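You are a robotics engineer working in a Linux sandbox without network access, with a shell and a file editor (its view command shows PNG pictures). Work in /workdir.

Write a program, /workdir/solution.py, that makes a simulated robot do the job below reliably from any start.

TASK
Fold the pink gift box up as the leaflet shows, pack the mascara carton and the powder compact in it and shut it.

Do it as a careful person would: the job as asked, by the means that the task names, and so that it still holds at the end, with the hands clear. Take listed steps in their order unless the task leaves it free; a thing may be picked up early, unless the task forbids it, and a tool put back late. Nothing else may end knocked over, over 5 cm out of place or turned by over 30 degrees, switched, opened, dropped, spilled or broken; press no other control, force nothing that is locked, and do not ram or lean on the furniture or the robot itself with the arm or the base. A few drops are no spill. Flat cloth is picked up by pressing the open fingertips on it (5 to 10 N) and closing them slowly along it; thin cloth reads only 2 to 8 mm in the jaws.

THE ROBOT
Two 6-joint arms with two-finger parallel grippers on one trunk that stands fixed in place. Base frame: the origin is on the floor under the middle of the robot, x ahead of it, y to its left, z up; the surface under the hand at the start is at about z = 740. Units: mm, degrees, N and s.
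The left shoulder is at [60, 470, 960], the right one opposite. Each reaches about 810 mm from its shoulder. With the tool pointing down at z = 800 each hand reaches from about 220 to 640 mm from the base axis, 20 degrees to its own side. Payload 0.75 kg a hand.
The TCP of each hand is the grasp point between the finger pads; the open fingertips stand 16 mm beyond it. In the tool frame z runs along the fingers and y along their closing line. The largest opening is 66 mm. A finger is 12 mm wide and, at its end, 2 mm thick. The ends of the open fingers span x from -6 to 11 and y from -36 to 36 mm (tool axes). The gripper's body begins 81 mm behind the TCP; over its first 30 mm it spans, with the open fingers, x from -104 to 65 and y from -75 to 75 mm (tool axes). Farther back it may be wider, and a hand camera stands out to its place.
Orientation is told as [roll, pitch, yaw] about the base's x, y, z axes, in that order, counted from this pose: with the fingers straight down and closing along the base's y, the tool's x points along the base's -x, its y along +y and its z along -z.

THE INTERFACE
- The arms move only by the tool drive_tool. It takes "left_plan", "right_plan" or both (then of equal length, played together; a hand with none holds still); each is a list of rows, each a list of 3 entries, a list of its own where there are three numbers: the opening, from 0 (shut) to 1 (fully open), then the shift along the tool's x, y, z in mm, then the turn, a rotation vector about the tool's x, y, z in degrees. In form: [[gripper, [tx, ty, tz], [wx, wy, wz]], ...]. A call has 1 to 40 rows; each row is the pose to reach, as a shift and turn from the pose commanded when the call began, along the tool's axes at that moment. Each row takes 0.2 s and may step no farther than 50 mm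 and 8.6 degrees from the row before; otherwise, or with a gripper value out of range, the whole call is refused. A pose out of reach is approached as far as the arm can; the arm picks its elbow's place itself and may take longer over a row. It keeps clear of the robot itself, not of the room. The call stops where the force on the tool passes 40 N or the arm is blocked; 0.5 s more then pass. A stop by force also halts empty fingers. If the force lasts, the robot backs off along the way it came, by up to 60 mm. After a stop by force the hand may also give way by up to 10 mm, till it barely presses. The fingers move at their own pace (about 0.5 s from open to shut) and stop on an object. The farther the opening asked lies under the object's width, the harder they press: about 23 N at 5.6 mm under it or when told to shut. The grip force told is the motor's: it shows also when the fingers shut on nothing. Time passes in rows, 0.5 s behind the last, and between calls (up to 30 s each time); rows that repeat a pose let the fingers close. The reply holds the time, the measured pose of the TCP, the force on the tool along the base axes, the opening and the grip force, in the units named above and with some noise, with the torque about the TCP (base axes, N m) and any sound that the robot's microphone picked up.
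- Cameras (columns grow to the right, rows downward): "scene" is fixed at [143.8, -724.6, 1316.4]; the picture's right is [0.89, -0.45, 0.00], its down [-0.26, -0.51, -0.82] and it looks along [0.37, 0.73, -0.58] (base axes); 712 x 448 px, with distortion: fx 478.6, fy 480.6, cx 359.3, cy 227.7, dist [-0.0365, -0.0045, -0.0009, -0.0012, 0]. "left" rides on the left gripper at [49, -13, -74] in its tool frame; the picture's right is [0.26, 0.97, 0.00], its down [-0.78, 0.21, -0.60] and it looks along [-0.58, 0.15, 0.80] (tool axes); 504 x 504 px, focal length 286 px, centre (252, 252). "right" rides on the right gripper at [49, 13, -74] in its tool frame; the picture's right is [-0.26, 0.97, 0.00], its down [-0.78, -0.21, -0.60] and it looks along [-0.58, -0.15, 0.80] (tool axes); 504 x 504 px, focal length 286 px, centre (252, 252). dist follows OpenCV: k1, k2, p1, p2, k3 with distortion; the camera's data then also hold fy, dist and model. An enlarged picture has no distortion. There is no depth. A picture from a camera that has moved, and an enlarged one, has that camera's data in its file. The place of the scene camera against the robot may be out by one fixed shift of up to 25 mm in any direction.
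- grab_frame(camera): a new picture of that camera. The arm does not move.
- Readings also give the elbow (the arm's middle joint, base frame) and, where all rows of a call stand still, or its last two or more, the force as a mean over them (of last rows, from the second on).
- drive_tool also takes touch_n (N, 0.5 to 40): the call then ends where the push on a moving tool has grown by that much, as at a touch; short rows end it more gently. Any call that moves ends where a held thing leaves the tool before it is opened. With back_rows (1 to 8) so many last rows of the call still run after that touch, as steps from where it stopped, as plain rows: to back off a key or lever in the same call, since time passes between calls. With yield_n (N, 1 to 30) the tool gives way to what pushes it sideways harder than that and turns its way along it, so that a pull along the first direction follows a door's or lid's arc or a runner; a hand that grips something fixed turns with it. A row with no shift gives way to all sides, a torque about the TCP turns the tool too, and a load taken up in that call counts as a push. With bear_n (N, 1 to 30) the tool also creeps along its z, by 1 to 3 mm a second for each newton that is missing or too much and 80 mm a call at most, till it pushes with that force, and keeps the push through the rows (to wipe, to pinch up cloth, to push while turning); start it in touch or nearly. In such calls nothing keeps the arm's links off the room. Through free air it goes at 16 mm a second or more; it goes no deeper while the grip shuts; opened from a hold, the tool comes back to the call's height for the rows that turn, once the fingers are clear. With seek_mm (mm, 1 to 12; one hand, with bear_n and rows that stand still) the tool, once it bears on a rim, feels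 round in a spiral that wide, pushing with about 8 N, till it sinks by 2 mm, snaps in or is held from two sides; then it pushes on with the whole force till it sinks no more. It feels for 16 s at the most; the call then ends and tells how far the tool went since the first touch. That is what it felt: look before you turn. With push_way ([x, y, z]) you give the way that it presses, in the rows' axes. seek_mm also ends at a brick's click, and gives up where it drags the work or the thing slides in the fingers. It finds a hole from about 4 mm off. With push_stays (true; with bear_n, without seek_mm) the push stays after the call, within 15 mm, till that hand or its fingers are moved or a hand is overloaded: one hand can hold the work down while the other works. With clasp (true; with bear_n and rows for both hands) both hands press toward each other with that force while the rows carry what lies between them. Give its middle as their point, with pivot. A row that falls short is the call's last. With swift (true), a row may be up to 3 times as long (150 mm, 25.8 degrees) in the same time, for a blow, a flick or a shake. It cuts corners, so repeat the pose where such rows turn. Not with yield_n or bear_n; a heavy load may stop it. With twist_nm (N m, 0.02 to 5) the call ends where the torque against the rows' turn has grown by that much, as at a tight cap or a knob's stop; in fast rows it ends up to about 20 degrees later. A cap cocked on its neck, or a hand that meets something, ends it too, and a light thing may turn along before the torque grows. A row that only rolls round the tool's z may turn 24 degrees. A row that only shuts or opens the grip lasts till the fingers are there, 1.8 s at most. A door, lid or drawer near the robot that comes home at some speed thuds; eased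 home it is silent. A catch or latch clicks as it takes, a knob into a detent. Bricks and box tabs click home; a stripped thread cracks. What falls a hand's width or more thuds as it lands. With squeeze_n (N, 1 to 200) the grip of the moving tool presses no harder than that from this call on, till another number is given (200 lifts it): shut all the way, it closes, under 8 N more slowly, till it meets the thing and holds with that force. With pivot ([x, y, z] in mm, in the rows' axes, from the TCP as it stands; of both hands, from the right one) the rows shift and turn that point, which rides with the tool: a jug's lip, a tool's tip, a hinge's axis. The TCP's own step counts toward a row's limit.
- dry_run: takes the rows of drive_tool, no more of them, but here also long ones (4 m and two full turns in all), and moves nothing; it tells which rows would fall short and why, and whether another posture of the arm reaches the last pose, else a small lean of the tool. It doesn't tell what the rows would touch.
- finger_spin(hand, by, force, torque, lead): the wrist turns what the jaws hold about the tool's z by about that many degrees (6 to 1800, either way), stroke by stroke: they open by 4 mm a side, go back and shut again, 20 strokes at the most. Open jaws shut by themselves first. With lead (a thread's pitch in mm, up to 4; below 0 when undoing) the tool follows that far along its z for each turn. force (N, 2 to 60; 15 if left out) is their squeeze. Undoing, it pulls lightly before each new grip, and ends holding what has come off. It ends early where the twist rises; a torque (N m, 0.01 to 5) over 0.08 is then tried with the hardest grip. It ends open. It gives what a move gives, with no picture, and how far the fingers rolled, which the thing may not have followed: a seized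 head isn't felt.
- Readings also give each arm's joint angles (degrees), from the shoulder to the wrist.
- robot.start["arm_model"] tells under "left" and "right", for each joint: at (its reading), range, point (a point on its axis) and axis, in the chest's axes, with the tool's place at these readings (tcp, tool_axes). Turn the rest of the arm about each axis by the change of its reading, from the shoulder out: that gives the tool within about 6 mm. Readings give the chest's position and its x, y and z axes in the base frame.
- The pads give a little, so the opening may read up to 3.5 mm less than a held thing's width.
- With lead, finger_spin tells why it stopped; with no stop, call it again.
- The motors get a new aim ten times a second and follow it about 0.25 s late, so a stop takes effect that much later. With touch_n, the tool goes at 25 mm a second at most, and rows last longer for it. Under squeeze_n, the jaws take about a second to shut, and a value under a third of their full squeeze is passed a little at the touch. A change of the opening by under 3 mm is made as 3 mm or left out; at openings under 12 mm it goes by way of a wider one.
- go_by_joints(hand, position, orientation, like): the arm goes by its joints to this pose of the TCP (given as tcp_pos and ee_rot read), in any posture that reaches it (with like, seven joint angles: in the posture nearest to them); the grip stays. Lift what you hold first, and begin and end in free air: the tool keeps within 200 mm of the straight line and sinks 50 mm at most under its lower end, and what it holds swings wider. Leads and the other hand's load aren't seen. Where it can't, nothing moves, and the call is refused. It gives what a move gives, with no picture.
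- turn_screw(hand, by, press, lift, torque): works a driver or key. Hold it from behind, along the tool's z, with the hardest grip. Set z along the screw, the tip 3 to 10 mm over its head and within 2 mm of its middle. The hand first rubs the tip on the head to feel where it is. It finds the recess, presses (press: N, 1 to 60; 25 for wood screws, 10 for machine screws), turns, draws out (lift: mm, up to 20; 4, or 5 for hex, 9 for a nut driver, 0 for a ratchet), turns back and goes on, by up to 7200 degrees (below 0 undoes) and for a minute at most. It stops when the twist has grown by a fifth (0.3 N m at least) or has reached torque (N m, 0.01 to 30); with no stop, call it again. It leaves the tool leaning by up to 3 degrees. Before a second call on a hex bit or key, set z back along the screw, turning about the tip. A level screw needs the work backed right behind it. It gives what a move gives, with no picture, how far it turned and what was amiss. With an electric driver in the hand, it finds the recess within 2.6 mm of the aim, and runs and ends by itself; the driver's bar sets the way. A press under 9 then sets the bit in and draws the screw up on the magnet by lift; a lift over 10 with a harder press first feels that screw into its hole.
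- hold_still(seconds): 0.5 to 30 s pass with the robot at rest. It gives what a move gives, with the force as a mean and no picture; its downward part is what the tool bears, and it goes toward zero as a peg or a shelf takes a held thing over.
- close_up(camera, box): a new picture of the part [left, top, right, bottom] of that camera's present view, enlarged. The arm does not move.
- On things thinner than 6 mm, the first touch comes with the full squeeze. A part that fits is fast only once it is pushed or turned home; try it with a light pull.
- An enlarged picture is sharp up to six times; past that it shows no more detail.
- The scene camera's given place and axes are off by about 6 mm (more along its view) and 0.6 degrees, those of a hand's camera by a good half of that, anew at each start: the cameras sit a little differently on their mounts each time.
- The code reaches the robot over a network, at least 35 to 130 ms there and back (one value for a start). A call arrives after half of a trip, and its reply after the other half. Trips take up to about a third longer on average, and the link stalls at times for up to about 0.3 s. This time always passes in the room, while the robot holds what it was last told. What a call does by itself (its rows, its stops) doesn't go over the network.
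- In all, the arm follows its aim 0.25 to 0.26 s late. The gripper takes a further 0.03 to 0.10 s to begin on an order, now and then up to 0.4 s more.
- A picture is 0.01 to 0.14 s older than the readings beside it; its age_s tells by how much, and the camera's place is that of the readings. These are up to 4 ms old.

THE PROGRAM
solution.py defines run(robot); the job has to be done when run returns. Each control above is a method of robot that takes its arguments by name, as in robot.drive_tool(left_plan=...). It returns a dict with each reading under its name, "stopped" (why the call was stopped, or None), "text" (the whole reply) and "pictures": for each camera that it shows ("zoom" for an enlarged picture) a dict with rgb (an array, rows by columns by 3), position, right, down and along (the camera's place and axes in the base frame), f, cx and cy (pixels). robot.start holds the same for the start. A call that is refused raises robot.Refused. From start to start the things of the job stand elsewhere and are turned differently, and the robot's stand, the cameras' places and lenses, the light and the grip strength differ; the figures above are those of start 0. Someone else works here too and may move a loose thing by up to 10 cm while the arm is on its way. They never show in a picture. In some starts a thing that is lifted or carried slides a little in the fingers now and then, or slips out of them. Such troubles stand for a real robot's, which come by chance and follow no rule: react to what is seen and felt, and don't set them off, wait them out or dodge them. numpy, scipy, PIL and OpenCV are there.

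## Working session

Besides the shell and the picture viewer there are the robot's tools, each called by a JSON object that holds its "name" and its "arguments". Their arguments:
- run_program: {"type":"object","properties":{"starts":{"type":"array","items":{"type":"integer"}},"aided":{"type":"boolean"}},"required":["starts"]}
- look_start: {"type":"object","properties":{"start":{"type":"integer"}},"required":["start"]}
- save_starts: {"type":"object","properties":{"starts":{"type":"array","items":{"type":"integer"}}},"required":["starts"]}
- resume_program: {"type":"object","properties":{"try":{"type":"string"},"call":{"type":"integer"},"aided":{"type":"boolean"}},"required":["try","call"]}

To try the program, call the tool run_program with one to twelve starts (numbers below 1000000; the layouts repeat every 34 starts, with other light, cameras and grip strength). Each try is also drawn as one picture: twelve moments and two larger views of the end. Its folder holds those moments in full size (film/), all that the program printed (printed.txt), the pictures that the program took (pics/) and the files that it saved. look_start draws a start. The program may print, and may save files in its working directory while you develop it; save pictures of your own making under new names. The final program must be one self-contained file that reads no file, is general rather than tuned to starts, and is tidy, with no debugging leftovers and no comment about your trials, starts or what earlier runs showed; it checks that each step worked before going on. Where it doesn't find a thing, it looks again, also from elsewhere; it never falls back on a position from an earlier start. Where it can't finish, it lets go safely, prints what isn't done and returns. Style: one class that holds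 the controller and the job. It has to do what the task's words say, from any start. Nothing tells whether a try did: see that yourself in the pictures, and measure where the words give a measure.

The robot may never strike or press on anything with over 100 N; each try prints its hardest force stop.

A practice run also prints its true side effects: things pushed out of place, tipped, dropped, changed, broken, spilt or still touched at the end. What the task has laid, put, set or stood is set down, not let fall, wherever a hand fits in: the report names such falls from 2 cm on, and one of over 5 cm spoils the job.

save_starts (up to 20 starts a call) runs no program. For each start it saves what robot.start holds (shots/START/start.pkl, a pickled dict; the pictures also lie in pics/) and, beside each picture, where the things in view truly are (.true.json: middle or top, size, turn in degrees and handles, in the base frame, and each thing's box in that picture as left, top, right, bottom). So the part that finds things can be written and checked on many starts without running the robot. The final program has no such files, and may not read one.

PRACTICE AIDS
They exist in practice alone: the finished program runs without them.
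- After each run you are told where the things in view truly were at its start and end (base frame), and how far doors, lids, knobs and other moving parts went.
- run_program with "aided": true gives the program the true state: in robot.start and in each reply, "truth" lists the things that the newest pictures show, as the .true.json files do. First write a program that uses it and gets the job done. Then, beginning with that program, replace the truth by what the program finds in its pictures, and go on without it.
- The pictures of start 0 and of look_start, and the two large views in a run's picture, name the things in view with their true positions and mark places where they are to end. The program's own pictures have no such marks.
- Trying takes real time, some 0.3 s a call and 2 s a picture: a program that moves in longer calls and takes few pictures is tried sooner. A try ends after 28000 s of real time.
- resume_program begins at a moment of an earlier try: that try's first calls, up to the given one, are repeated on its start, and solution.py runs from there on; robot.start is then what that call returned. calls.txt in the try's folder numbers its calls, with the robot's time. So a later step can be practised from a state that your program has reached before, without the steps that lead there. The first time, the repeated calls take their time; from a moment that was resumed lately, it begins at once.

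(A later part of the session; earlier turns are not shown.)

```bash
cd /workdir; cat src/00_head.py src/05_box.py src/06_panels.py src/10_geom.py
```

```text
"""Folds the pink gift box as its leaflet shows, packs the mascara carton and the compact, and shuts it.

Units are mm, degrees and N. Poses are 4 x 4 matrices. The box frame has its origin on the table under
the middle of the box's floor, x toward the right side wall, y toward the lid and z up.
"""
import re
from collections import namedtuple
from contextlib import suppress
from copy import copy
from functools import lru_cache
from types import SimpleNamespace

import cv2
import numpy as np
from scipy.optimize import least_squares
from scipy.spatial.transform import Rotation

X, Y, Z = np.eye(3)
DOWN = np.diag([-1.0, 1.0, -1.0])
HANDS = ("left", "right")
CAMERAS = ("scene", *HANDS)
SIDE = {"left": 1, "right": -1}
TABLE = 740.0
PLATFORM_EDGE = 170.0
CELL = 4.0
MAP = np.stack(np.meshgrid(np.arange(0, 860, CELL), np.arange(-720, 520, CELL), TABLE, indexing="ij"), -1)[:, :, 0]

# The arm: its six driven joints among the seven that are read, and its gripper.
JOINTS = [0, 1, 3, 4, 5, 6]
OPEN = 66.0
TIP = np.array([3.3, 0.0, 16.0])
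FINGER_EDGES = np.array([[(13.8, 44.1, -10.0), (8.5, 33.5, 16.0)],
                         [(8.5, 33.0, 16.0), (-1.8, 33.0, 16.0)],
                         [(-1.8, 33.0, 16.0), (-11.4, 35.3, -15.9)]])
BODY = np.array([(-104, -24, -85), (-104, 24, -85), (-30, -75, -68), (-30, 75, -68), (30, -75, -68), (30, 75, -68),
                 (65, -33, -62), (65, 33, -62)])
STIFFNESS = np.array([3.0, 4.2, 4.6, 1.2, 3.0, 0.3])  # N m per degree

# The blank, lying flat: the right half of its outline, and the slot in that half of the floor.
BOARD = 3.0
HALF_OUTLINE = [(0, -181.4), (27.7, -181.4), (29.3, -184.4), (60.5, -184.4), (62, -181.4), (75.7, -181.4),
                (78.9, -122), (82.9, -122), (82.9, -72), (81.5, -66.5), (81.5, -63.3), (84.6, -63.3),
                (84.6, -122.9), (124.6, -122.9), (134.5, -103), (134.5, -63.3), (136.4, -63.3), (136.4, 63.3),
                (134.5, 63.3), (134.5, 103), (124.6, 122.9), (84.6, 122.9), (84.6, 63.6), (81.4, 63.6),
                (81.4, 121.7), (77.3, 121.7), (77.3, 127.5), (85, 129.1), (95, 135.2), (105, 146.2),
                (114.7, 161.6), (123.3, 178), (123.3, 218.6), (77.1, 236.5), (77.1, 243.5), (71.8, 243.5),
                (60, 290), (0, 290)]
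OUTLINE = np.array(HALF_OUTLINE + [(-x, y) for x, y in HALF_OUTLINE[-2:0:-1]])
SLOT = np.array([(26.2, -62), (26.2, -57.5), (62.8, -57.5), (62.8, -62)])


# Its panels: the panel each hangs on, a point on the crease, the way from there to the free edge, the outline, the
# corners along the cut edge that shows when it stands, and the angles that it can rest at.
Panel = namedtuple("Panel", "parent crease outward shape rim span", defaults=((), (0, 90)))
SIDE_SHAPE = [(81.5, -63.3), (136.4, -63.3), (136.4, 63.3), (81.5, 63.3)]
EAR_SHAPE = [(84.6, 63.3), (134.5, 63.3), (134.5, 103), (124.6, 122.9), (84.6, 122.9)]
WING_SHAPE = [(76.8, 127.5), (85, 129.1), (95, 135.2), (105, 146.2), (123.3, 178), (123.3, 218.6), (76.8, 236.5)]


def mirrored(*corners):
    return np.array([*corners, *[(-x, y) for x, y in reversed(corners)]])


PANELS = {
    "floor": Panel(None, (0, 0), Y, mirrored((81.5, -66.6), (81.5, 66.6))),
    "front wall": Panel("floor", (0, -66.6), -Y, mirrored((82.9, -121.6), (82.9, -66.6))),
    "wall top": Panel("front wall", (0, -121.6), -Y, mirrored((78.6, -128.4), (78.9, -121.6))),
    "inner wall": Panel("wall top", (0, -128.4), -Y, mirrored((75.7, -181.4), (78.6, -128.4)), (3, 0), (0, 110)),
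    "back wall": Panel("floor", (0, 66.6), Y, mirrored((81.4, 66.6), (81.4, 121.5))),
    "lid": Panel("back wall", (0, 121.5), Y, mirrored((76.8, 121.5), (76.8, 244.5)), (), (0, 95)),
    "flap": Panel("lid", (0, 244.5), Y, mirrored((71.8, 244.5), (60, 290)), (1, 2), (0, 100)),
}
for name, sign in (("near", 1), ("far", -1)):
    PANELS[f"{name} side"] = Panel("floor", (sign * 81.5, 0), sign * X, np.multiply(SIDE_SHAPE, (sign, 1)),
                                   (1, 2), (0, 104))
    for end, way in (("front", -1), ("back", 1)):
        PANELS[f"{name} {end} ear"] = Panel(f"{name} side", (0, way * 63.3), way * Y,
                                            np.multiply(EAR_SHAPE, (sign, way)), (1, 2, 3), (-50, 110))
    PANELS[f"{name} wing"] = Panel("lid", (sign * 76.8, 0), sign * X, np.multiply(WING_SHAPE, (sign, 1)),
                                   (2, 3, 4, 5, 6), (0, 112))
FRONT = ("front wall", "wall top", "inner wall")
MIDDLE = np.array([0.0, 53.0, 0.0])

# The two things to pack: their outlines, their widths in the grip, and their places in the box.
THING_HEIGHT = 18.0
CIRCLE = np.array([(np.cos(angle), np.sin(angle)) for angle in np.radians(np.arange(0, 360, 15))])
CORE = 19 * CIRCLE  # the dark middle within the compact's gold rim
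THINGS = {
    "mascara carton": SimpleNamespace(outline=np.array([(-52.5, -18), (52.5, -18), (52.5, 18), (-52.5, 18)]),
                                      round=False, width=36.0, headings=(0, 180), spot=(0, 31), heading=0),
    "powder compact": SimpleNamespace(outline=28 * CIRCLE, round=True, width=56.0,
                                      headings=range(0, 360, 30), spot=(0, -18), heading=90),
}
LEANS = (0, -12, 12, -22, 22)

# A crease keeps this share of the angle that it was held at. A finger gets under a panel from the angle AJAR on.
SET, AJAR = 0.59, 18.0
# Bending a side wall far over leaves its ears splayed outward.
SPLAY = -38.0
LIFT_PUSHES = (9.5, 10.5, 9, 12, 10, 13, 8, 14, 10, 12)

# How a hand holds the box's floor down from the front or from behind: the spot, the stance, the opening, the force.
IN_FRONT, BEHIND = ((0, -50), (90, -32, 0), 10.0, 25), ((0, 46), (-90, -38, 0), 0.0, 24)
ON_LID = ((0, 143), (90, -26, 0), 58.0, 25)

# Where the box has to lie, with its lid to the robot's right, so that both arms reach each stage of the work.
SIDES_AT, FRONT_AT, WINGS_AT, LID_AT = (397, -80), (388, -40), (388, 88), (385, -5)


def unit(v):
    return np.asarray(v, float) / np.linalg.norm(v)


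def turn(axis, degrees):
    return Rotation.from_rotvec(unit(axis) * np.radians(degrees)).as_matrix()


def pose(position=(0, 0, 0), rotation=np.eye(3)):
    matrix = np.eye(4)
    matrix[:3, :3], matrix[:3, 3] = rotation, position
    return matrix


def inverse(matrix):
    return pose(-matrix[:3, :3].T @ matrix[:3, 3], matrix[:3, :3].T)


def carry(matrix, points):
    return np.asarray(points, float) @ matrix[:3, :3].T + matrix[:3, 3]


def rotation_vector(matrix):
    return Rotation.from_matrix(matrix[:3, :3]).as_rotvec(degrees=True)


def nudge(shift_and_turn):
    return pose(shift_and_turn[:3], Rotation.from_rotvec(shift_and_turn[3:6], degrees=True).as_matrix())


def about(point, axis, degrees):
    rotation = turn(axis, degrees)
    return pose(np.asarray(point, float) - rotation @ point, rotation)


def placed(point, rotation, part=TIP):
    """The tool pose that has this rotation and puts the given part of the tool on the point."""
    return pose(np.asarray(point, float) - rotation @ part, rotation)


def blend(first, last, share, part=TIP):
    rotation = first[:3, :3] @ Rotation.from_rotvec(share * rotation_vector(inverse(first) @ last),
                                                    degrees=True).as_matrix()
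    return placed((1 - share) * carry(first, part) + share * carry(last, part), rotation, part)


def on_table(x, y, yaw):
    return pose((x, y, TABLE), turn(Z, yaw))


def heading(matrix):
    return np.degrees(np.arctan2(matrix[1, 0], matrix[0, 0]))


def wrapped(degrees):
    return (degrees + 180) % 360 - 180


def softened(errors, scale):
    """Errors shrunk beyond the scale, so that a least-squares fit isn't led by stray ones."""
    return errors / (1 + (errors / scale) ** 2) ** 0.3


def make_chain(model, chest):
    axes = np.array([unit(model["axis"][j]) for j in JOINTS])
    cross = np.array([np.cross(np.eye(3), axis) for axis in axes])
    tool = pose(np.add(model["tcp"], chest), Rotation.from_matrix(np.transpose(model["tool_axes"])).as_matrix())
    return SimpleNamespace(at=np.array(model["at"])[JOINTS], range=np.array(model["range"])[JOINTS], axes=axes,
                           points=np.array(model["point"])[JOINTS] + chest, cross=cross, tool=tool)


def forward(chain, joints):
    """The tool's pose, and a point on each joint's axis with that axis."""
    angles = np.radians(joints - chain.at)[:, None, None]
    turns = np.eye(3) + np.sin(angles) * chain.cross + (1 - np.cos(angles)) * (chain.cross @ chain.cross)
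    rotation, shift, points, axes = np.eye(3), np.zeros(3), np.empty((6, 3)), np.empty((6, 3))
    for j in range(6):
        points[j], axes[j] = rotation @ chain.points[j] + shift, rotation @ chain.axes[j]
        rotation = rotation @ turns[j]
        shift = points[j] - rotation @ chain.points[j]
    return pose(shift, rotation) @ chain.tool, points, axes


def solve(chain, target, joints):
    """Joint angles near the given ones that reach the target, and by how much they miss it."""
    for _ in range(40):
        tool, points, axes = forward(chain, joints)
        error = np.r_[target[:3, 3] - tool[:3, 3], 3 * rotation_vector(target[:3, :3] @ tool[:3, :3].T)]
        if np.linalg.norm(error) < 0.02:
            break
        jacobian = np.vstack([np.radians(np.cross(axes, tool[:3, 3] - points).T), 3 * axes.T])
        step = np.linalg.solve(jacobian.T @ jacobian + 0.01 * np.eye(6), jacobian.T @ error)
        joints = np.clip(joints + step / max(1, np.abs(step).max() / 20), *chain.range.T)
    return joints, np.linalg.norm(error)


def camera_pose(picture):
    axes = np.transpose([picture["right"], picture["down"], picture["along"]])
    return pose(picture["position"], Rotation.from_matrix(axes).as_matrix())


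def project(picture, camera, points):
    """Pixel places of room points; those behind the camera come out far outside the picture."""
    local = carry(inverse(camera), points)
    depth = np.maximum(local[..., 2], 1.0)
    x, y = local[..., 0] / depth, local[..., 1] / depth
    if "dist" in picture:
        k1, k2, p1, p2, k3 = picture["dist"]
        r = np.minimum(x * x + y * y, 1.5)
        scale = 1 + r * (k1 + r * (k2 + r * k3))
        x, y = x * scale + 2 * p1 * x * y + p2 * (r + 2 * x * x), y * scale + p1 * (r + 2 * y * y) + 2 * p2 * x * y
    return np.stack([picture["f"] * x + picture["cx"] - 0.5,
                     picture.get("fy", picture["f"]) * y + picture["cy"] - 0.5], -1)


def sample(image, pixels):
    pixels = np.clip(pixels, -9, 9999).astype(np.float32)
    return cv2.remap(image, pixels[..., 0], pixels[..., 1], cv2.INTER_LINEAR,
                     borderMode=cv2.BORDER_CONSTANT, borderValue=(np.nan,) * 4)



def folded(name, angles):
    """Takes points of a panel from the flat blank to their places in the box frame."""
    panel = PANELS[name]
    if panel.parent is None:
        return np.eye(4)
    return folded(panel.parent, angles) @ crease_turn(name, float(angles[name]))


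@lru_cache(4096)
def crease_turn(name, angle):
    return about((*PANELS[name].crease, BOARD / 2), np.cross(PANELS[name].outward, Z), angle)


def finger_points(opening):
    """Points along the long edges of both fingers, in the tool's axes."""
    back = np.arange(0, 80, 2.0)
    thickness = np.interp(back, (0, 30, 50, 76), (1.5, 13, 21, 27))
    return np.concatenate([np.column_stack([x, side * (opening / 2 + y), TIP[2] - back]) for side in (1, -1)
                           for x in (-1.8 - 0.3 * back, 8.5 + 0.23 * back) for y in (0.07 * back, thickness)])


def tints(picture):
    """How pink (against green) and how warm (red against blue) each pixel is, whatever its brightness."""
    logs = np.log(cv2.GaussianBlur(picture["rgb"].astype(np.float32), (0, 0), 0.7) + 8)
    return logs[..., 0] + logs[..., 2] - 2 * logs[..., 1], logs[..., 0] - logs[..., 2]


def ramp(values, none, full):
    return np.clip((values - none) / (full - none), 0, 1)


def from_above(picture, image, height=0.0):
    """An image laid out on the map of the table."""
    return np.nan_to_num(sample(image.astype(np.float32), project(picture, picture["pose"], MAP + height * Z)))


def cells(points):
    """The row and the column of the map for each point."""
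    index = np.round((np.asarray(points)[..., :2] - MAP[0, 0, :2]) / CELL).astype(int)
    return tuple(np.moveaxis(np.clip(index, 0, np.subtract(MAP.shape[:2], 1)), -1, 0))


def covered(frame, polygon):
    """The cells of the map under a polygon that is given in the frame."""
    return inside(polygon, carry(inverse(frame), MAP))


def distance_to(mask):
    return cv2.distanceTransform((~mask).astype(np.uint8), cv2.DIST_L2, 5) * CELL


def best_match(evidence, shape, yaws):
    """Where on the map, and at which yaw, a shape (a function of points in its own frame) meets most evidence."""
    span = np.arange(-300, 301, CELL)
    around = np.stack([*np.meshgrid(span, span, indexing="ij"), np.zeros((len(span),) * 2)], -1)
    found = []
    for yaw in yaws:
        template = shape(around @ turn(Z, yaw)).astype(np.float32)
        score = cv2.filter2D(evidence.astype(np.float32), -1, template, borderType=cv2.BORDER_CONSTANT)
        found.append((score.max() / template[template > 0].sum(), *MAP.reshape(-1, 3)[score.argmax(), :2], yaw))
    score, *place = max(found)
    return on_table(*place), score


def inside(polygon, points):
    """Whether each point lies in a polygon that is at most 800 mm across."""
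    mask = cv2.fillPoly(np.zeros((800, 800), np.uint8), [np.round(np.add(polygon, 400)).astype(np.int32)], 1)
    index = np.clip(np.round(points[..., :2] + 400).astype(int), 0, 799)
    return mask[index[..., 1], index[..., 0]] > 0


def rectangle(left, right, front, back):
    return np.array([(left, front), (right, front), (right, back), (left, back)], float)


def prism(polygon, height):
    return np.array([(*corner, z) for z in (0, height) for corner in polygon])


def border(polygon, spacing=8.0):
    """Points all along a polygon's sides."""
    return np.array([(*point, 0) for a, b in zip(polygon, np.roll(polygon, -1, 0))
                     for point in np.linspace(a, b, int(np.linalg.norm(b - a) / spacing) + 1, endpoint=False)])


def box_solids(box, angles):
    return [carry(box @ folded(name, angles), prism(panel.shape, BOARD)) for name, panel in PANELS.items()]


@lru_cache(None)
def rim_points(name):
    """Points 3 mm apart along a panel's cut edge, and the way that the edge faces at each."""
    shape = PANELS[name].shape
    corners, points, normals = shape[list(PANELS[name].rim)], [], []
    for a, b in zip(corners, corners[1:]):
        count, normal = int(np.linalg.norm(b - a) / 3), unit(np.cross((*(b - a), 0), Z))
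        points += [(*(a + (b - a) * (k + 0.5) / count), BOARD / 2) for k in range(count)]
        normals += [normal * np.sign(normal[:2] @ (a - shape.mean(0)))] * count
    return np.array(points), np.array(normals)


def rim_match(picture, rims, box, angles):
    """How much of the picture's rim evidence lies on the cut edges that face the camera, in pixels of length."""
    frames = {name: box @ folded(name, angles) for name, panel in PANELS.items() if panel.rim}
    points = np.vstack([carry(frame, rim_points(name)[0]) for name, frame in frames.items()])
    normals = np.vstack([rim_points(name)[1] @ frame[:3, :3].T for name, frame in frames.items()])
    sights = picture["pose"][:3, 3] - points
    distances = np.linalg.norm(sights, axis=1)
    weights = ramp((sights * normals).sum(1) / distances, 0.1, 0.4) * 3 * picture["f"] / np.maximum(distances, 150)
    return weights @ np.nan_to_num(sample(rims, project(picture, picture["pose"], points)[None]))[0]


def silhouette(picture, solids):
    """The pixels that convex solids cover; what comes too near the camera is cut off."""
    mask = np.zeros(picture["rgb"].shape[:2], np.uint8)
    for corners in solids:
        depth = (corners - picture["pose"][:3, 3]) @ picture["pose"][:3, 2] - 8
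        if depth.min() < 0:
            cuts = [a + (b - a) * p / (p - q) for a, p in zip(corners, depth) if p > 0
                    for b, q in zip(corners, depth) if q <= 0]
            corners = np.array([*corners[depth > 0], *cuts])
        if len(corners):
            pixels = np.round(16 * project(picture, picture["pose"], corners)).astype(np.int32)
            cv2.fillConvexPoly(mask, cv2.convexHull(pixels), 1, shift=4)
    return mask


def overlap(picture, evidence, solids):
    mask = silhouette(picture, solids)
    return cv2.mean(evidence, mask)[0] * cv2.countNonZero(mask)


def climb(score, start, steps, scales=(4, 2, 1, 0.5)):
    """Raises a score by trying steps along each coordinate in turn, first long ones and then short ones."""
    x, best = np.array(start, float), score(np.array(start, float))
    for scale in scales:
        before = None
        while best != before:
            before = best
            for step in scale * np.vstack([np.diag(steps), -np.diag(steps)]):
                while (value := score(x + step)) > best:
                    x, best = x + step, value
    return x


def slid(frame, change, middle=(0, 0, 0)):
    """A frame shifted in its own plane, and turned about a point of it."""
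    return frame @ pose((*change[:2], 0)) @ about(middle, Z, change[2])
```

```bash
cd /workdir; cat src/20_ctrl.py src/38_poses.py
```

```text
class GiftBoxJob:
    """The controller of both arms and the job that they do."""

    class Stuck(Exception):
        """The job can't be finished."""

    class Halted(Exception):
        """A move didn't go as planned; the step that it belongs to can be tried again."""

    def __init__(self, robot):
        self.robot = robot
        self.reply = robot.start
        self.box, self.angles = None, dict.fromkeys(PANELS, 0.0)
        self.station, self.warmth = None, dict.fromkeys(CAMERAS, 0.35)
        self.table = self.obstacles = self.clearance = None
        self.things, self.work_gaps, self.clicks = {}, None, 0
        self.arms = {}
        for hand in HANDS:
            chain = make_chain(robot.start["arm_model"][hand], robot.start["chest position"])
            mount = inverse(self.read_pose(hand)) @ camera_pose(robot.start["pictures"][hand])
            self.arms[hand] = SimpleNamespace(
                chain=chain, mount=mount, offsets=np.zeros(6), shift=np.zeros(3), command=self.read_pose(hand),
                aim=self.read_pose(hand), adrift=True, watching=False, holding=False, load=(), joints=chain.at, sliding=np.zeros(6), trim=np.zeros(6), strain=np.zeros(6), opening=OPEN, push=np.zeros(3))

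    # ---------------------------------------------------------------- where the hands are

    def read_pose(self, hand):
        rotation = Rotation.from_euler("xyz", self.reply[f"{hand}_ee_rot"], degrees=True).as_matrix()
        return pose(self.reply[f"{hand}_tcp_pos"], rotation @ DOWN)

    def read_joints(self, hand):
        rough = np.array(self.reply[f"{hand}_joint angles"])[JOINTS]
        return solve(self.arms[hand].chain, self.read_pose(hand), rough)[0]

    def tool_at(self, hand, joints):
        arm = self.arms[hand]
        return pose(arm.shift) @ forward(arm.chain, joints + arm.offsets)[0]

    def tool(self, hand):
        """The tool's pose in the room, from the readings and the arm's calibration."""
        return self.tool_at(hand, self.read_joints(hand))

    def joints_for(self, hand, target, near):
        arm = self.arms[hand]
        joints, miss = solve(arm.chain, pose(-arm.shift) @ target, near + arm.offsets)
        return joints - arm.offsets, miss

    # ---------------------------------------------------------------- moving

    def anchor(self, hand):
        """Gives the arm an absolute command in free air, so that later relative rows can be reckoned from it."""
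        arm = self.arms[hand]
        joints = self.read_joints(hand)
        command = forward(arm.chain, joints + self.lead(arm, joints))[0]
        angles = Rotation.from_matrix(command[:3, :3] @ DOWN).as_euler("xyz", degrees=True)
        with suppress(self.robot.Refused):
            self.reply = self.robot.go_by_joints(hand=hand, position=command[:3, 3].tolist(),
                                                 orientation=angles.tolist())
            arm.joints, arm.command, arm.aim, arm.adrift = joints, command, self.tool_at(hand, joints), False

    @staticmethod
    def lead(arm, joints):
        """How far each joint's command has to lie ahead of the joint, for its sag and its friction."""
        points = forward(arm.chain, joints)[1]
        reach = np.linalg.norm((points[4] - points[1])[:2]) / 100
        sag = np.array([0, 0.3 - 0.38 * reach, -0.3, 0, 0, 0])
        friction = np.array([0.2, 0.3 + 0.18 * reach, 0.45, 0.2, 0.26, 0.22])
        return sag + friction * arm.sliding + arm.trim

    def row(self, hand, arm, ease, target, opening, push):
        """One row for drive_tool that brings the tool to the target; `arm` is the arm's state as the plan has it."""
        joints, miss = self.joints_for(hand, target, arm.joints)
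        if miss > 3:
            raise self.Halted(f"the {hand} hand can't reach {np.round(target[:3, 3])}")
        tool, points, axes = forward(arm.chain, joints)
        strain = np.cross(axes, carry(tool, TIP) - points) @ push / 1000 / STIFFNESS
        step = joints + strain - arm.joints - arm.strain
        arm.sliding = arm.sliding + (np.sign(step) - arm.sliding) * np.minimum(ease, np.abs(step) / 0.08)
        arm.joints, arm.strain, arm.aim, arm.opening, arm.push = joints, strain, target, opening, np.array(push)
        command = forward(arm.chain, joints + strain + self.lead(arm, joints))[0]
        change = inverse(arm.command) @ command
        excess = max(np.linalg.norm(change[:3, 3]) / 49, np.linalg.norm(rotation_vector(change)) / 8.4)
        arm.command = blend(arm.command, command, 1 / excess, np.zeros(3)) if excess > 1 else command
        relative = inverse(self.arms[hand].command) @ arm.command
        return [float(np.clip(opening / OPEN, 0, 1)), relative[:3, 3].tolist(), rotation_vector(relative).tolist()]

    def play(self, paths, ease=1.0, **options):
        """Plays lists of (pose, opening, push), one for each hand, together; a short list waits at its end.

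        With an ease under 1 the joints' friction is made up for bit by bit, so that the tool starts without a jerk."""
        first, length = 0, max(len(path) for path in paths.values())
        while first < length:
            arms, last = {hand: copy(self.arms[hand]) for hand in paths}, min(first + 40, length)
            plans = {f"{hand}_plan": [self.row(hand, arms[hand], ease, *path[min(k, len(path) - 1)])
                                      for k in range(first, last)] for hand, path in paths.items()}
            self.reply = self.robot.drive_tool(**plans, **options)
            for hand, arm in arms.items():
                vars(self.arms[hand]).update(vars(arm))
            self.clicks += str(self.reply.get("heard")).count("click")
            stopped = self.reply["stopped"]
            if stopped:
                resting = {hand: [(arm.aim, arm.opening, arm.push)] for hand, arm in self.arms.items()
                           if hand not in paths and arm.push.any()}
                for hand in HANDS:
                    self.adopt(hand)
                if len(self.arms["left"].load) or "left the tool" not in stopped:
                    raise self.Halted(stopped)
                last, paths = first + int(re.search(r"row (\d+)", stopped)[1]) - 1, {**paths, **resting}
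            first = last

    def adopt(self, hand):
        """After a stop the robot holds each arm where it is, and counts further rows from there."""
        arm = self.arms[hand]
        arm.joints, arm.aim, arm.adrift = self.read_joints(hand), self.tool(hand), True
        arm.strain, arm.push, arm.sliding = np.zeros(6), np.zeros(3), np.zeros(6)
        arm.command = forward(arm.chain, arm.joints + self.lead(arm, arm.joints))[0]

    def path(self, hand, poses, step=25.0, opening=None, push=(0, 0, 0)):
        """Rows through the poses, with the fingertips on straight lines, in steps of at most `step` mm."""
        arm = self.arms[hand]
        opening = arm.opening if opening is None else opening
        rows, last = [], arm.aim
        for target in poses:
            distance = np.linalg.norm(carry(target, TIP) - carry(last, TIP))
            angle = np.linalg.norm(rotation_vector(inverse(last) @ target))
            count = max(1, int(np.ceil(max(distance / step, angle / min(6.0, step)) - 0.01)))
            rows += [(blend(last, target, k / count), opening, push) for k in range(1, count + 1)]
            last = target
        return rows

    def reaches(self, hand, target):
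        """The joint angles for a pose that the arm reaches with some room to spare, else None."""
        arm = self.arms[hand]
        for near in (arm.joints, arm.joints * (1, 1, 1, 0, 1, 0)):
            joints, miss = self.joints_for(hand, target, near)
            _, points, _ = forward(arm.chain, joints + arm.offsets)
            room = np.minimum(joints - arm.chain.range[:, 0], arm.chain.range[:, 1] - joints).min()
            if miss < 0.5 and room > 3 and np.linalg.norm(points[4] - points[1]) < 596 and abs(joints[4]) > 10:
                return joints
        return None

    def swing(self, hand, target, opening=None):
        """Rows that take the tool to the target through free air, joint by joint, but never lower than the ends."""
        arm = self.arms[hand]
        joints = self.reaches(hand, target)
        if joints is None:
            raise self.Halted(f"the {hand} hand can't reach {np.round(target[:3, 3])}")
        poses = [self.tool_at(hand, arm.joints + share * (joints - arm.joints)) for share in np.linspace(0, 1, 7)]
        heights = np.array([self.height(hand, place, arm.opening) for place in poses])
        rises = np.maximum(heights[[0, -1]].min() - heights, 0)
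        return self.path(hand, [pose(rise * Z) @ place for place, rise in zip(poses[1:], rises[1:])], 35.0, opening)

    def height(self, hand, place, opening):
        """How high above the table the fingers, and what they carry, are with the tool at this place."""
        return carry(place, [*finger_points(opening), *self.arms[hand].load])[:, 2].min() - TABLE

    def move(self, hand, *poses, step=25.0, opening=None, push=(0, 0, 0), **options):
        self.play({hand: self.path(hand, poses, step, opening, push)}, **options)

    def grip(self, hand, opening, **options):
        arm = self.arms[hand]
        self.play({hand: [(arm.aim, opening, arm.push)] * 3}, **options)

    def settle(self, errors, axes=(1, 1, 1)):
        """Adds to the hands' pushes till they are no farther off their aims than by the given errors."""
        for _ in range(3):
            lags = {hand: np.clip(error - self.error(hand), -6, 6) * axes for hand, error in errors.items()}
            if max(np.linalg.norm(lag) for lag in lags.values()) > 1.5:
                self.play({hand: [(self.arms[hand].aim, self.arms[hand].opening, self.arms[hand].push + 0.7 * lag)] * 2
                           for hand, lag in lags.items()})

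    def wait(self, seconds):
        self.reply = self.robot.hold_still(seconds=seconds)
        self.clicks += str(self.reply.get("heard")).count("click")

    def width(self, hand):
        return self.reply[f"{hand}_width"]

    def error(self, hand, part=TIP):
        """How far a part of the tool is from where it is meant to be."""
        return carry(self.tool(hand), part) - carry(self.arms[hand].aim, part)


    # ---------------------------------------------------------------- poses at the box

    def put(self, point, stance, finger=0.0, frame=None):
        """The tool pose with the fingertips on a point of the box frame.

        The stance is the heading of the hand's camera side, the lean toward that side, and the lean to the left
        of it. `finger` picks a place to the left of the middle between the fingertips."""
        frame = self.box if frame is None else frame
        local = frame[:3, :3] @ turn(Z, stance[0]) @ turn(Y, stance[1]) @ turn(X, -stance[2])
        rotation = np.column_stack([local[:, 0], -local[:, 1], -local[:, 2]])
        return placed(carry(frame, point) - finger * local[:, 1], rotation)

    def against(self, name, angles, spot, stance, opening, finger=0.0, gap=0.0, length=80.0):
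        """The tool pose that touches a panel's outer face near a spot, when the panels have these angles.

        Only so much of the fingers' length counts, and only the chosen finger if there is one."""
        fold = folded(name, {**self.angles, **angles})
        target = self.put(carry(fold, (*spot, 0)), stance, finger)
        points = finger_points(opening)
        points = points[(points[:, 2] > TIP[2] - length) & (points[:, 1] * finger <= 0)]
        points, shape = carry(inverse(self.box @ fold) @ target, points), PANELS[name].shape
        over = ((points[:, :2] > shape.min(0)) & (points[:, :2] < shape.max(0))).all(1)
        return pose(-(points[over, 2].max() + gap) * (self.box @ fold)[:3, 2]) @ target

    def way(self, *direction):
        return self.box[:3, :3] @ direction

    def go(self, hand, target, opening, clearance=75.0, confirm=False):
        """Rises clear of the box, goes over the target and comes down to it."""
        arm = self.arms[hand]
        arm.watching = arm.holding = False
        for other in HANDS:
            if self.arms[other].watching:
                self.withdraw(other)

        def rise(place):
            return max(0.0, clearance - self.height(hand, place, max(opening, arm.opening))) * Z
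        if rise(arm.aim).any():
            self.move(hand, pose(rise(arm.aim)) @ arm.aim, step=15)
        for _ in range(2):
            if arm.adrift:
                self.anchor(hand)
            self.play({hand: self.swing(hand, pose(rise(target)) @ target, opening)})
            if np.linalg.norm(self.error(hand)) < 6:
                break
            self.note("adrift", self.error(hand))
            arm.adrift = True
        if confirm:
            self.confirm(hand)
        if rise(target).any():
            self.move(hand, target, step=15)

    def withdraw(self, hand):
        self.go(hand, self.rest(hand), OPEN, 110)

    def press(self, hand, spot, stance, opening, force, frame=None):
        """Presses a spot of the blank down on the table, unless the hand does so already."""
        arm = self.arms[hand]
        target = self.put((*spot, BOARD + 5 * abs(np.sin(np.radians(stance[1])))), stance, frame=frame)
        if not arm.push.any() or np.linalg.norm((arm.aim - target)[:3, 3]) > 10:
            self.go(hand, pose(8 * Z) @ target, opening, confirm=True)
            pushes = [(target, opening, -share * force * Z) for share in (0.5, 1)]
            self.play({hand: self.path(hand, [target], 3) + pushes})
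            arm.holding = True

    def hold(self, hand, *how):
        """Holds the box down for the other hand's work, once it lies about where that work needs it."""
        if not self.lies_at(self.station, 2.5):
            self.bring(self.station)
        self.press(hand, *how)

    def leave(self, hand):
        self.move(hand, pose(10 * Z) @ self.arms[hand].aim, step=4)

    def insist(self, what, done, action, tries=4, panels=()):
        """Repeats an action till it is seen to have worked; the panels are those that it moves."""
        for attempt in range(tries):
            if done():
                return
            try:
                action(attempt)
            except self.Halted as reason:
                print(f"{what}: {reason}")
                self.let_go()
                self.look("right", *panels)
        if not done():
            raise self.Stuck(what)

    def let_go(self):
        """Opens the hands, draws them out along their fingers and takes them back; one that holds the box down last."""
        lid_up = self.angles["back wall"] > AJAR
        for hand in sorted(HANDS, key=lambda hand: self.arms[hand].holding):
            arm = self.arms[hand]
            with suppress(self.Halted):
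                self.grip(hand, max(arm.opening, min(OPEN, self.width(hand) + 12)), squeeze_n=200)
            arm.load = ()
            for _ in range(8 if lid_up else 3):
                if arm.aim[2, 3] < TABLE + (210 if lid_up else 110):
                    with suppress(self.Halted):
                        self.move(hand, arm.aim @ pose(-20 * Z), step=8)
            with suppress(self.Halted):
                self.withdraw(hand)
```

```bash
cd /workdir; cat src/40_fold.py src/50_job.py
```

```text
    # ---------------------------------------------------------------- folding single panels

    def finger_at(self, hand, stance, finger):
        """Where in the box frame the place is that `put` would have set on its point."""
        return carry(inverse(self.box) @ self.tool(hand) @ inverse(self.put((0, 0, 0), stance, finger)) @ self.box,
                     (0, 0, 0))

    def upright(self, hand, outward, tilt):
        """The stance, and the finger, that sets the inner face of an open finger against an edge facing outward."""
        facing = np.degrees(np.arctan2(outward[1], outward[0]))
        toward_shoulder = inverse(self.box)[:2, :2] @ (-1, SIDE[hand])
        sign = 1 if np.linalg.det([toward_shoulder, outward[:2]]) > 0 else -1
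        if abs(outward[0]) > 0.7:
            sign = -sign
        return (facing - 90 * sign, 0, sign * tilt), sign * OPEN / 2

    def lift(self, hand, hinge, spot, angle, force):
        """Raises a flat panel by the friction of a finger that pushes against its free edge, so that it stays ajar."""
        outward = PANELS[hinge].outward
        edge, inward = np.array([*spot, 0]), -self.way(*outward)
        stance, finger = self.upright(hand, outward, 5)

        def at(point):
            return self.put(point, stance, finger)

        def contact():
            return table + np.clip((self.finger_at(hand, stance, finger) - edge) @ outward, -7, 1) * outward
        above = at(edge + 5 * outward + 7 * Z)
        self.go(hand, above, OPEN)
        for down in (5, 8, 11):
            rows = self.path(hand, [above, at(edge + 5 * outward)], 3)
            self.play({hand: rows + [(rows[-1][0], OPEN, -down * Z)]})
            table = self.finger_at(hand, stance, finger)[2] * Z
            self.play({hand: [(at(edge + away * outward + table), OPEN, share * inward - down * Z)
                              for away, share in ((4, 1), (2, 2), (0, 3), (-1, 4), (-1, 5))]})
            if self.finger_at(hand, stance, finger)[2] < table[2] + 1.3:
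                break
        self.note("edge", down, table[2], self.finger_at(hand, stance, finger) - edge)
        self.play({hand: [(at(edge + contact()), OPEN, share * force * inward - down * Z) for share in (0.75, 1, 1)]})
        self.note("full", self.finger_at(hand, stance, finger) - edge)
        rows, shift = [], contact()
        for share in np.linspace(0, 1, 36):
            fold = folded(hinge, {**self.angles, hinge: angle * np.interp(share, (0.1, 0.35, 1), (0, 0.1, 1))})
            push = -force * self.way(*unit(outward + fold[:3, :3] @ outward)) - down * ramp(share, 0.25, 0) * Z
            rows.append((at(carry(fold, edge) + shift), OPEN, push))
        self.play({hand: rows}, ease=0.15)
        self.note("top", self.finger_at(hand, stance, finger) - carry(fold, edge) - shift)
        self.wait(3)
        self.move(hand, at(carry(fold, edge + 9 * outward)), at(edge + 10 * outward + 45 * Z), step=6)
        self.report(hand, 'lifted')
        self.angles[hinge] = 20.0

    def push_over(self, hand, hinge, spot, angle, lean):
        """Hooks a finger behind a panel that stands ajar, bends it to the angle and lets the crease take a set.

        The finger passes over a panel that lies flat."""
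        outward = PANELS[hinge].outward
        edge, first = np.array([*spot, 0]), min(self.angles[hinge], 45)
        stance, finger = self.upright(hand, outward, 10)
        rows = []
        for raised in np.linspace(first, angle, int((angle - first) / 5) + 2):
            fold = folded(hinge, {**self.angles, hinge: raised})
            along = fold[:3, :3] @ outward
            below = unit(-Z - 0.25 * outward) if raised < 76 else -along
            tip = carry(fold, edge) + 11 * below
            tip = tip + max(0, 6.5 - tip[2]) * Z
            leaning = stance + np.interp(raised, (25, 80), (0, 1)) * np.array(lean)
            rows.append((self.put(tip, leaning, finger), OPEN, -np.interp(raised, (30, 60), (6, 0)) * self.way(*along)))
        self.go(hand, pose(self.way(*(8 * outward))) @ rows[0][0], OPEN, 30 if first < 30 else 75)
        self.move(hand, rows[0][0], step=3)
        self.play({hand: rows})
        self.settle({hand: 0})
        self.report(hand, 'over')
        self.wait(5)
        self.move(hand, *[row[0] for row in rows[:len(rows) // 3:-3]], step=12)
        self.angles[hinge] = SET * angle
        self.angles.update({name: SPLAY for name, panel in PANELS.items() if panel.parent == hinge})

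    def fold_up(self, hinge, spot, hold, least, angle, lean=(0, 0, 0)):
        """Folds a panel up from the table with the right hand, till it stays at the least angle or more."""
        def once(attempt):
            self.hold("left", *hold)
            again = self.angles[hinge] > 0.75 * least
            if not again:
                self.lift("right", hinge, spot, 36, LIFT_PUSHES[attempt])
            self.push_over("right", hinge, spot, angle + 5 * again, lean)
            self.look("right", *panels)
        panels = [name for name, panel in PANELS.items() if hinge in (name, panel.parent)]
        self.insist(f"the {hinge} isn't folded up", lambda: self.angles[hinge] >= least, once, len(LIFT_PUSHES), panels)

    def fold_ear(self, hand, name, hold, least, angle):
        """Bends an ear in from outside, till it stays at the least angle or more.

        The push begins low down and with a finger's flat inner face, so that the side wall doesn't give way."""
        sign, end = np.sign(PANELS[name].shape[0])
        outer = -sign * SIDE[hand]

        def row(turned, astride):
            opening = float(np.interp(turned, (0, 70), (OPEN, 28))) * astride
            stance = (90 * SIDE[hand], -23, outer * np.interp(turned, (40, 90), (7, 0)))
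            spot = (sign * np.interp(turned, (60, 120), (93, 104)), end * np.interp(turned, (-30, 30), (96, 110)))
            return self.against(name, {name: turned}, spot, stance, opening, outer * opening / 2), opening, 0 * Z

        def once(attempt):
            hold()
            first, last = self.angles[name] - 16, angle + 5 * attempt
            rows = [row(turned, first < 15) for turned in np.linspace(first, last, int((last - first) / 5))]
            self.go(hand, *rows[0][:2])
            self.play({hand: rows})
            self.report(hand, 'over')
            self.wait(5)
            self.play({hand: [row(turned, first < 15) for turned in np.linspace(last, 65, 10)]})
            self.angles[name] = SET * angle
            self.look(hand, name, PANELS[name].parent)
        self.insist(f"the {name} isn't folded in", lambda: self.angles[name] >= least, once, 4, [name])

    # ---------------------------------------------------------------- the front wall

    def hook(self, along, height, tilt):
        return self.put((0, along, height), (0, 0, -tilt), -25)

    def raise_front(self, attempt):
        """Gets a finger under the inner wall's edge, and raises the front wall so that it stays slanting."""
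        hand = "left"
        self.hold("right", *BEHIND)
        if self.angles["wall top"] + self.angles["front wall"] < AJAR:
            self.lift(hand, "wall top", (0, -181.4), 55, LIFT_PUSHES[attempt])
        arc = [self.hook(-66.6 - radius * np.cos(np.radians(wall)), 1.5 + radius * np.sin(np.radians(wall)), 38)
               for wall, radius in np.linspace((3, 106), (100, 88), 21)]
        self.go(hand, self.hook(-188, 7, 38), 50.0, 30)
        self.move(hand, *arc, step=6)
        self.report(hand, 'wall up')
        self.wait(4)
        self.move(hand, *arc[:7:-2], self.hook(-190, 70, 38), step=15)
        self.angles["front wall"] = 48.0
        self.look(hand, "front wall", "wall top")

    def square_sides(self):
        """Nudges both side walls upright, so that the front ears lie low enough for the wall to roll over them."""
        for name, sign in (("far side", -1), ("near side", 1)):
            arc = [self.against(name, {name: angle}, (sign * 120, -30), (90, -23, 0), 50.0, -sign * 25)
                   for angle in range(66, 100, 4)]
            self.go("left", arc[0], 50.0)
            self.move("left", *arc, arc[-1], arc[-1], *arc[::-2], step=4)
            self.angles[name] = 89.0
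            self.report("left", 'square')

    def roll_front(self, attempt):
        """Rolls the inner wall over the front ears, and pinches and presses it till its tabs are in their slots."""
        hand = "left"

        def row(wall, curl, tilt):
            top = np.interp(curl, (0, 57, 88, 114, 142), (0, 40, 71, 92, 96))
            angles = {**self.angles, "front wall": wall, "wall top": top, "inner wall": curl - top}
            lever, fold = np.interp(curl, (35, 65, 106, 130, 160), (40, 22, 20, 46, 53)), folded("inner wall", angles)
            tip, force = carry(fold, (0, -121.6 - lever, 0)), np.interp(curl, (45, 75, 106, 125), (0, 8, 12, 0))
            opening = max((tip[1] + 69) / np.cos(np.radians(tilt)), np.interp(curl, (106, 135), (50, 14)))
            return self.put(tip, (0, 0, -tilt), opening / 2), opening, force * self.way(*fold[:3, 2])

        def pinch(tilt, height=24):
            return self.put((0, -68.1 + self.width(hand) / 2, height), (0, 0, -tilt))
        self.hold("right", *BEHIND)
        self.square_sides()
        curl = self.angles["wall top"] + self.angles["inner wall"]
        if curl < 70:
            rows = [row(wall, np.interp(wall, (50, 88), (curl, 35)), np.interp(wall, (40, 88), (45, 30)))
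                    for wall in np.linspace(35, 88, 13)]
        else:
            rows = [(self.put(carry(folded("front wall", {"front wall": wall}), (0, -106, 0)), (0, 0, -25), -OPEN / 2),
                     OPEN, 0 * Z) for wall in np.linspace(30, 89, 13)]
        self.go(hand, pose(self.way(0, -20, 0)) @ rows[0][0], rows[0][1], 110)
        self.move(hand, rows[0][0], step=10)
        rows += [row(89, curl, 25) for curl in range(40 if curl < 70 else 85, 107, 3)]
        self.play({hand: rows})
        self.report(hand, 'over')
        if self.error(hand)[2] > 15:
            self.play({hand: rows[::-1]})
            raise self.Halted("the inner wall doesn't roll over the ears")
        self.play({hand: [row(89, curl, np.interp(curl, (106, 160), (25, 0))) for curl in range(109, 161, 3)]})
        self.report(hand, 'down')
        self.play({hand: [(pinch(0), 0.0, 0 * Z)] * 5})
        self.report(hand, 'pinch')
        for tilt in (8, -6, 6, -6, 8, -8):
            if self.width(hand) < 11:
                break
            self.move(hand, pinch(tilt), step=3)
            self.report(hand, 'rock')
        self.move(hand, pinch(-3), step=3)
        self.report(hand, 'back')
        self.play({hand: [(pinch(-3, height), 0.0, -down * Z) for height, down in np.linspace((24, 5), (10, 18), 10)]},
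                  squeeze_n=10)
        self.report(hand, 'slid')
        self.wait(3)
        self.play({hand: [(pinch(0, 14), 0.0, 0 * Z)] * 2})
        self.grip(hand, 34.0, squeeze_n=200)
        self.report(hand, 'open')
        self.angles.update({"front wall": 89.5, "wall top": 80.0, "inner wall": 100.0})
        self.look(hand, "front wall")
        if self.angles["front wall"] < 80:
            self.angles.update({"front wall": 50.0, "wall top": 42.0, "inner wall": 62.0})
            self.look(hand, *FRONT)

    def press_front(self, force):
        """Presses on top of the double front wall, unless the left hand does so already."""
        if not self.arms["left"].push.any():
            top = self.put((0, -57, 59), (90, -15, 0))
            self.go("left", pose(6 * Z) @ top, 0.0)
            self.play({"left": [(top, 0.0, -down * Z) for down in np.linspace(0, force, 8)]})

    def seat_tabs(self):
        self.withdraw("right")
        self.press_front(24)
        self.report("left", 'top')
        self.wait(4)
        self.leave("left")

    # ---------------------------------------------------------------- the lid

    def behind_lid(self, wall, along):
        return self.against("lid", {"back wall": wall}, (0, 121.5 + along), (0, 0, 45), 14.0, -7.0, length=12)

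    def square_ears(self):
        """Nudges both back ears in with the open fingers, so that they don't hold the back wall down."""
        behind, beyond = (self.put((0, along, 24), (-90, -28, 0)) for along in (100, 60))
        self.go("right", behind, OPEN)
        self.move("right", beyond, beyond, step=4)
        self.report("right", 'ears')
        self.move("right", behind, step=8)

    def raise_lid(self, attempt):
        """Takes the flap and raises the back wall by it, then pushes it upright, so that the lid stays slanting."""
        hand = "right"

        def at(wall):
            flap = np.interp(wall, (25, 58), (self.angles["flap"], 50))
            point = carry(folded("flap", {"back wall": wall, "lid": 0, "flap": flap}), (0, 263, BOARD / 2))
            return self.put(point, (0, 0, 90 - wall - flap))
        self.bring(self.station)
        self.take_front()
        self.square_ears()
        self.go(hand, pose(-40 * at(0)[:3, 2]) @ at(0), 30.0)
        self.angles.update({"back wall": 41.0, "lid": 0.0})
        self.move(hand, at(0), step=8)
        self.grip(hand, 0.0)
        self.move(hand, *[at(wall) for wall in np.linspace(0, 58, 20)[1:]], step=12)
        self.wait(3)
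        self.move(hand, *[at(wall) for wall in np.linspace(58, 34, 6)[1:]], step=15)
        self.grip(hand, 34.0)
        self.move(hand, pose(-45 * at(34)[:3, 2]) @ at(34), step=12)
        self.report(hand, 'let go')
        arc = [self.behind_lid(wall, 100) for wall in np.linspace(17, 93, 23)]
        self.move(hand, self.put((0, 270, 160), (0, 0, 30)), self.put((0, 260, 58), (0, 0, 40)), opening=14.0)
        self.move(hand, *arc, step=15)
        self.report(hand, 'upright')
        self.wait(4)
        self.move(hand, *arc[:2:-2], step=18)
        self.report(hand, 'let go')
        self.move(hand, self.put((0, 262, 78), (0, 0, 45)))
        self.grip("left", 34.0)
        self.look("left", "back wall", "lid")

    def close_lid(self, attempt):
        """Bends the lid over with one hand, and tucks the flap in with the other."""
        pusher, tucker = "right", "left"

        def on_lid(lid):
            tip = carry(folded("lid", {"back wall": 90, "lid": lid}), (0, 161.5, 0))
            tilt = np.interp(lid, (55, 75), (45, 35))
            opening = float(np.clip((70 - tip[1]) / np.cos(np.radians(tilt)), 14, OPEN))
            return self.put(tip, (0, 0, tilt), -opening / 2), opening, 0 * Z

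        def on_flap(lid, flap, gap=0.0):
            angles = {"back wall": 90, "lid": lid, "flap": flap}
            return self.against("flap", angles, (0, 269), (90, -48, 0), 0.0, gap=gap), 0.0, 0 * Z

        self.go(tucker, self.put((0, -80, 48), (90, -48, 0)), 0.0, 90)
        self.move(tucker, self.put((0, -71, 48), (90, -48, 0)), step=4)
        behind = [self.behind_lid(wall, np.interp(wall, (45, 88), (100, 40))) for wall in np.linspace(25, 90, 19)]
        self.go(pusher, self.put((0, 262, 78), (0, 0, 45)), 14.0, 30)
        self.move(pusher, *behind, step=12)
        self.report(pusher, 'upright')
        self.play({pusher: [on_lid(lid) for lid in np.linspace(min(self.angles["lid"] + 4, 50), 58, 15)]})
        self.report(pusher, 'over')
        if self.error(pusher)[2] > 7.5 + 2 * attempt:
            self.move(pusher, *behind[::-2], step=12)
            raise self.Halted("the wings don't go in")
        flap = self.angles["flap"]
        self.move(tucker, self.put((0, -115, 70), (90, -48, 0)), self.put((0, -110, 135), (90, -48, 0)), on_flap(58, flap, 14)[0], step=12)
        self.play({tucker: [on_flap(58, angle) for angle in np.linspace(flap - 15, 108, 16)]})
        self.report(tucker, 'flap in')
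        lids = np.linspace(60, 74, 8)
        self.play({tucker: [on_flap(lid, 108) for lid in lids], pusher: [on_lid(lid) for lid in lids]})
        self.report(tucker, 'tucked')
        self.move(tucker, pose(self.way(0, -25, 15)) @ self.arms[tucker].aim, self.put((0, -75, 115), (90, -30, 0)), self.put((0, -40, 105), (90, -20, 0)), step=8)
        self.play({tucker: [(self.put((0, -42, z), (90, -20, 0)), 0.0, -down * Z) for z, down in np.linspace((98, 0), (62, 4), 10)]})
        self.report(tucker, 'home')
        self.wait(5)
        self.move(pusher, pose(self.way(0, 30, 40)) @ self.arms[pusher].aim, self.put((0, 190, 220), (0, 0, 35)), step=15)
        self.withdraw(pusher)
        self.move(tucker, pose(30 * Z) @ self.arms[tucker].aim, step=5)
        self.move(tucker, self.put((0, -150, 130), (90, -20, 0)), step=15)
        self.angles.update({"back wall": 88.0, "lid": 92.0, "flap": 86.0})
        self.wait(5)
        self.look("left", "lid", "back wall")

    # ---------------------------------------------------------------- the job

    def lay_out(self):
        for hand in HANDS:
            self.anchor(hand)
        self.map_table(self.survey())
        self.mark('mapped')
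        goal = self.clear_place(SIDES_AT, 176)
        self.clear_the_way(goal)
        self.bring(goal)
        pictures = self.survey()
        for name in THINGS:
            self.find_thing(name, pictures)
        self.clear_the_way(goal)

    def fold_sides(self):
        self.bring(self.clear_place(SIDES_AT, 176))
        self.fold_up("far side", (-136.4, 50), IN_FRONT, 88, 157)
        self.bring(self.clear_place(SIDES_AT, 126))
        self.fold_up("near side", (136.4, 50), IN_FRONT, 88, 157)

    def fold_ears(self):
        self.bring(self.clear_place(FRONT_AT, 150))
        for side in ("far", "near"):
            self.fold_ear("right", f"{side} back ear", lambda: self.hold("left", *IN_FRONT), 75, 161)
        self.withdraw("left")
        for side in ("far", "near"):
            self.fold_ear("left", f"{side} front ear", lambda: self.hold("right", *BEHIND), 75, 154)

    def fold_front(self):
        self.insist("the front wall isn't up", lambda: self.angles["front wall"] > 35, self.raise_front, len(LIFT_PUSHES), FRONT)
        self.mark('wall')
        self.clicks = 0
        self.insist("the inner wall's tabs aren't in their slots", lambda: self.angles["front wall"] > 80, self.roll_front, 4, FRONT)
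        self.mark('rolled')
        self.seat_tabs()

    def fold_lid_flaps(self):
        self.bring(self.clear_place(WINGS_AT, 158))
        for _ in range(2):
            for side, sign in (("far", -1), ("near", 1)):
                self.fold_up(f"{side} wing", (sign * 123.3, 209), ON_LID, 88, 160, (0, -25, 0))
            self.mark('wings')
            self.fold_up("flap", (0, 290), ON_LID, 52, 108, (0, 0, 25))
            self.withdraw("left")
            self.look("right", "far wing", "near wing", "flap")
            if min(self.angles["far wing"], self.angles["near wing"]) >= 88:
                break

    def pack_both(self):
        self.withdraw("right")
        for name in THINGS:
            self.pack(name)
        for name in THINGS:
            self.find_thing(name)
            self.pack(name)

    def shut(self):
        self.bring(self.clear_place(LID_AT, 110))
        panels = ("back wall", "lid", "flap")
        self.insist("the lid isn't raised", lambda: self.angles["back wall"] > 28, self.raise_lid, 3, panels)
        self.mark('raised')
        self.insist("the lid isn't shut", lambda: self.angles["back wall"] + self.angles["lid"] > 174, self.close_lid, 4, panels)
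        self.withdraw("left")

    STEPS = (lay_out, fold_sides, fold_ears, fold_front, fold_lid_flaps, pack_both, shut)
```

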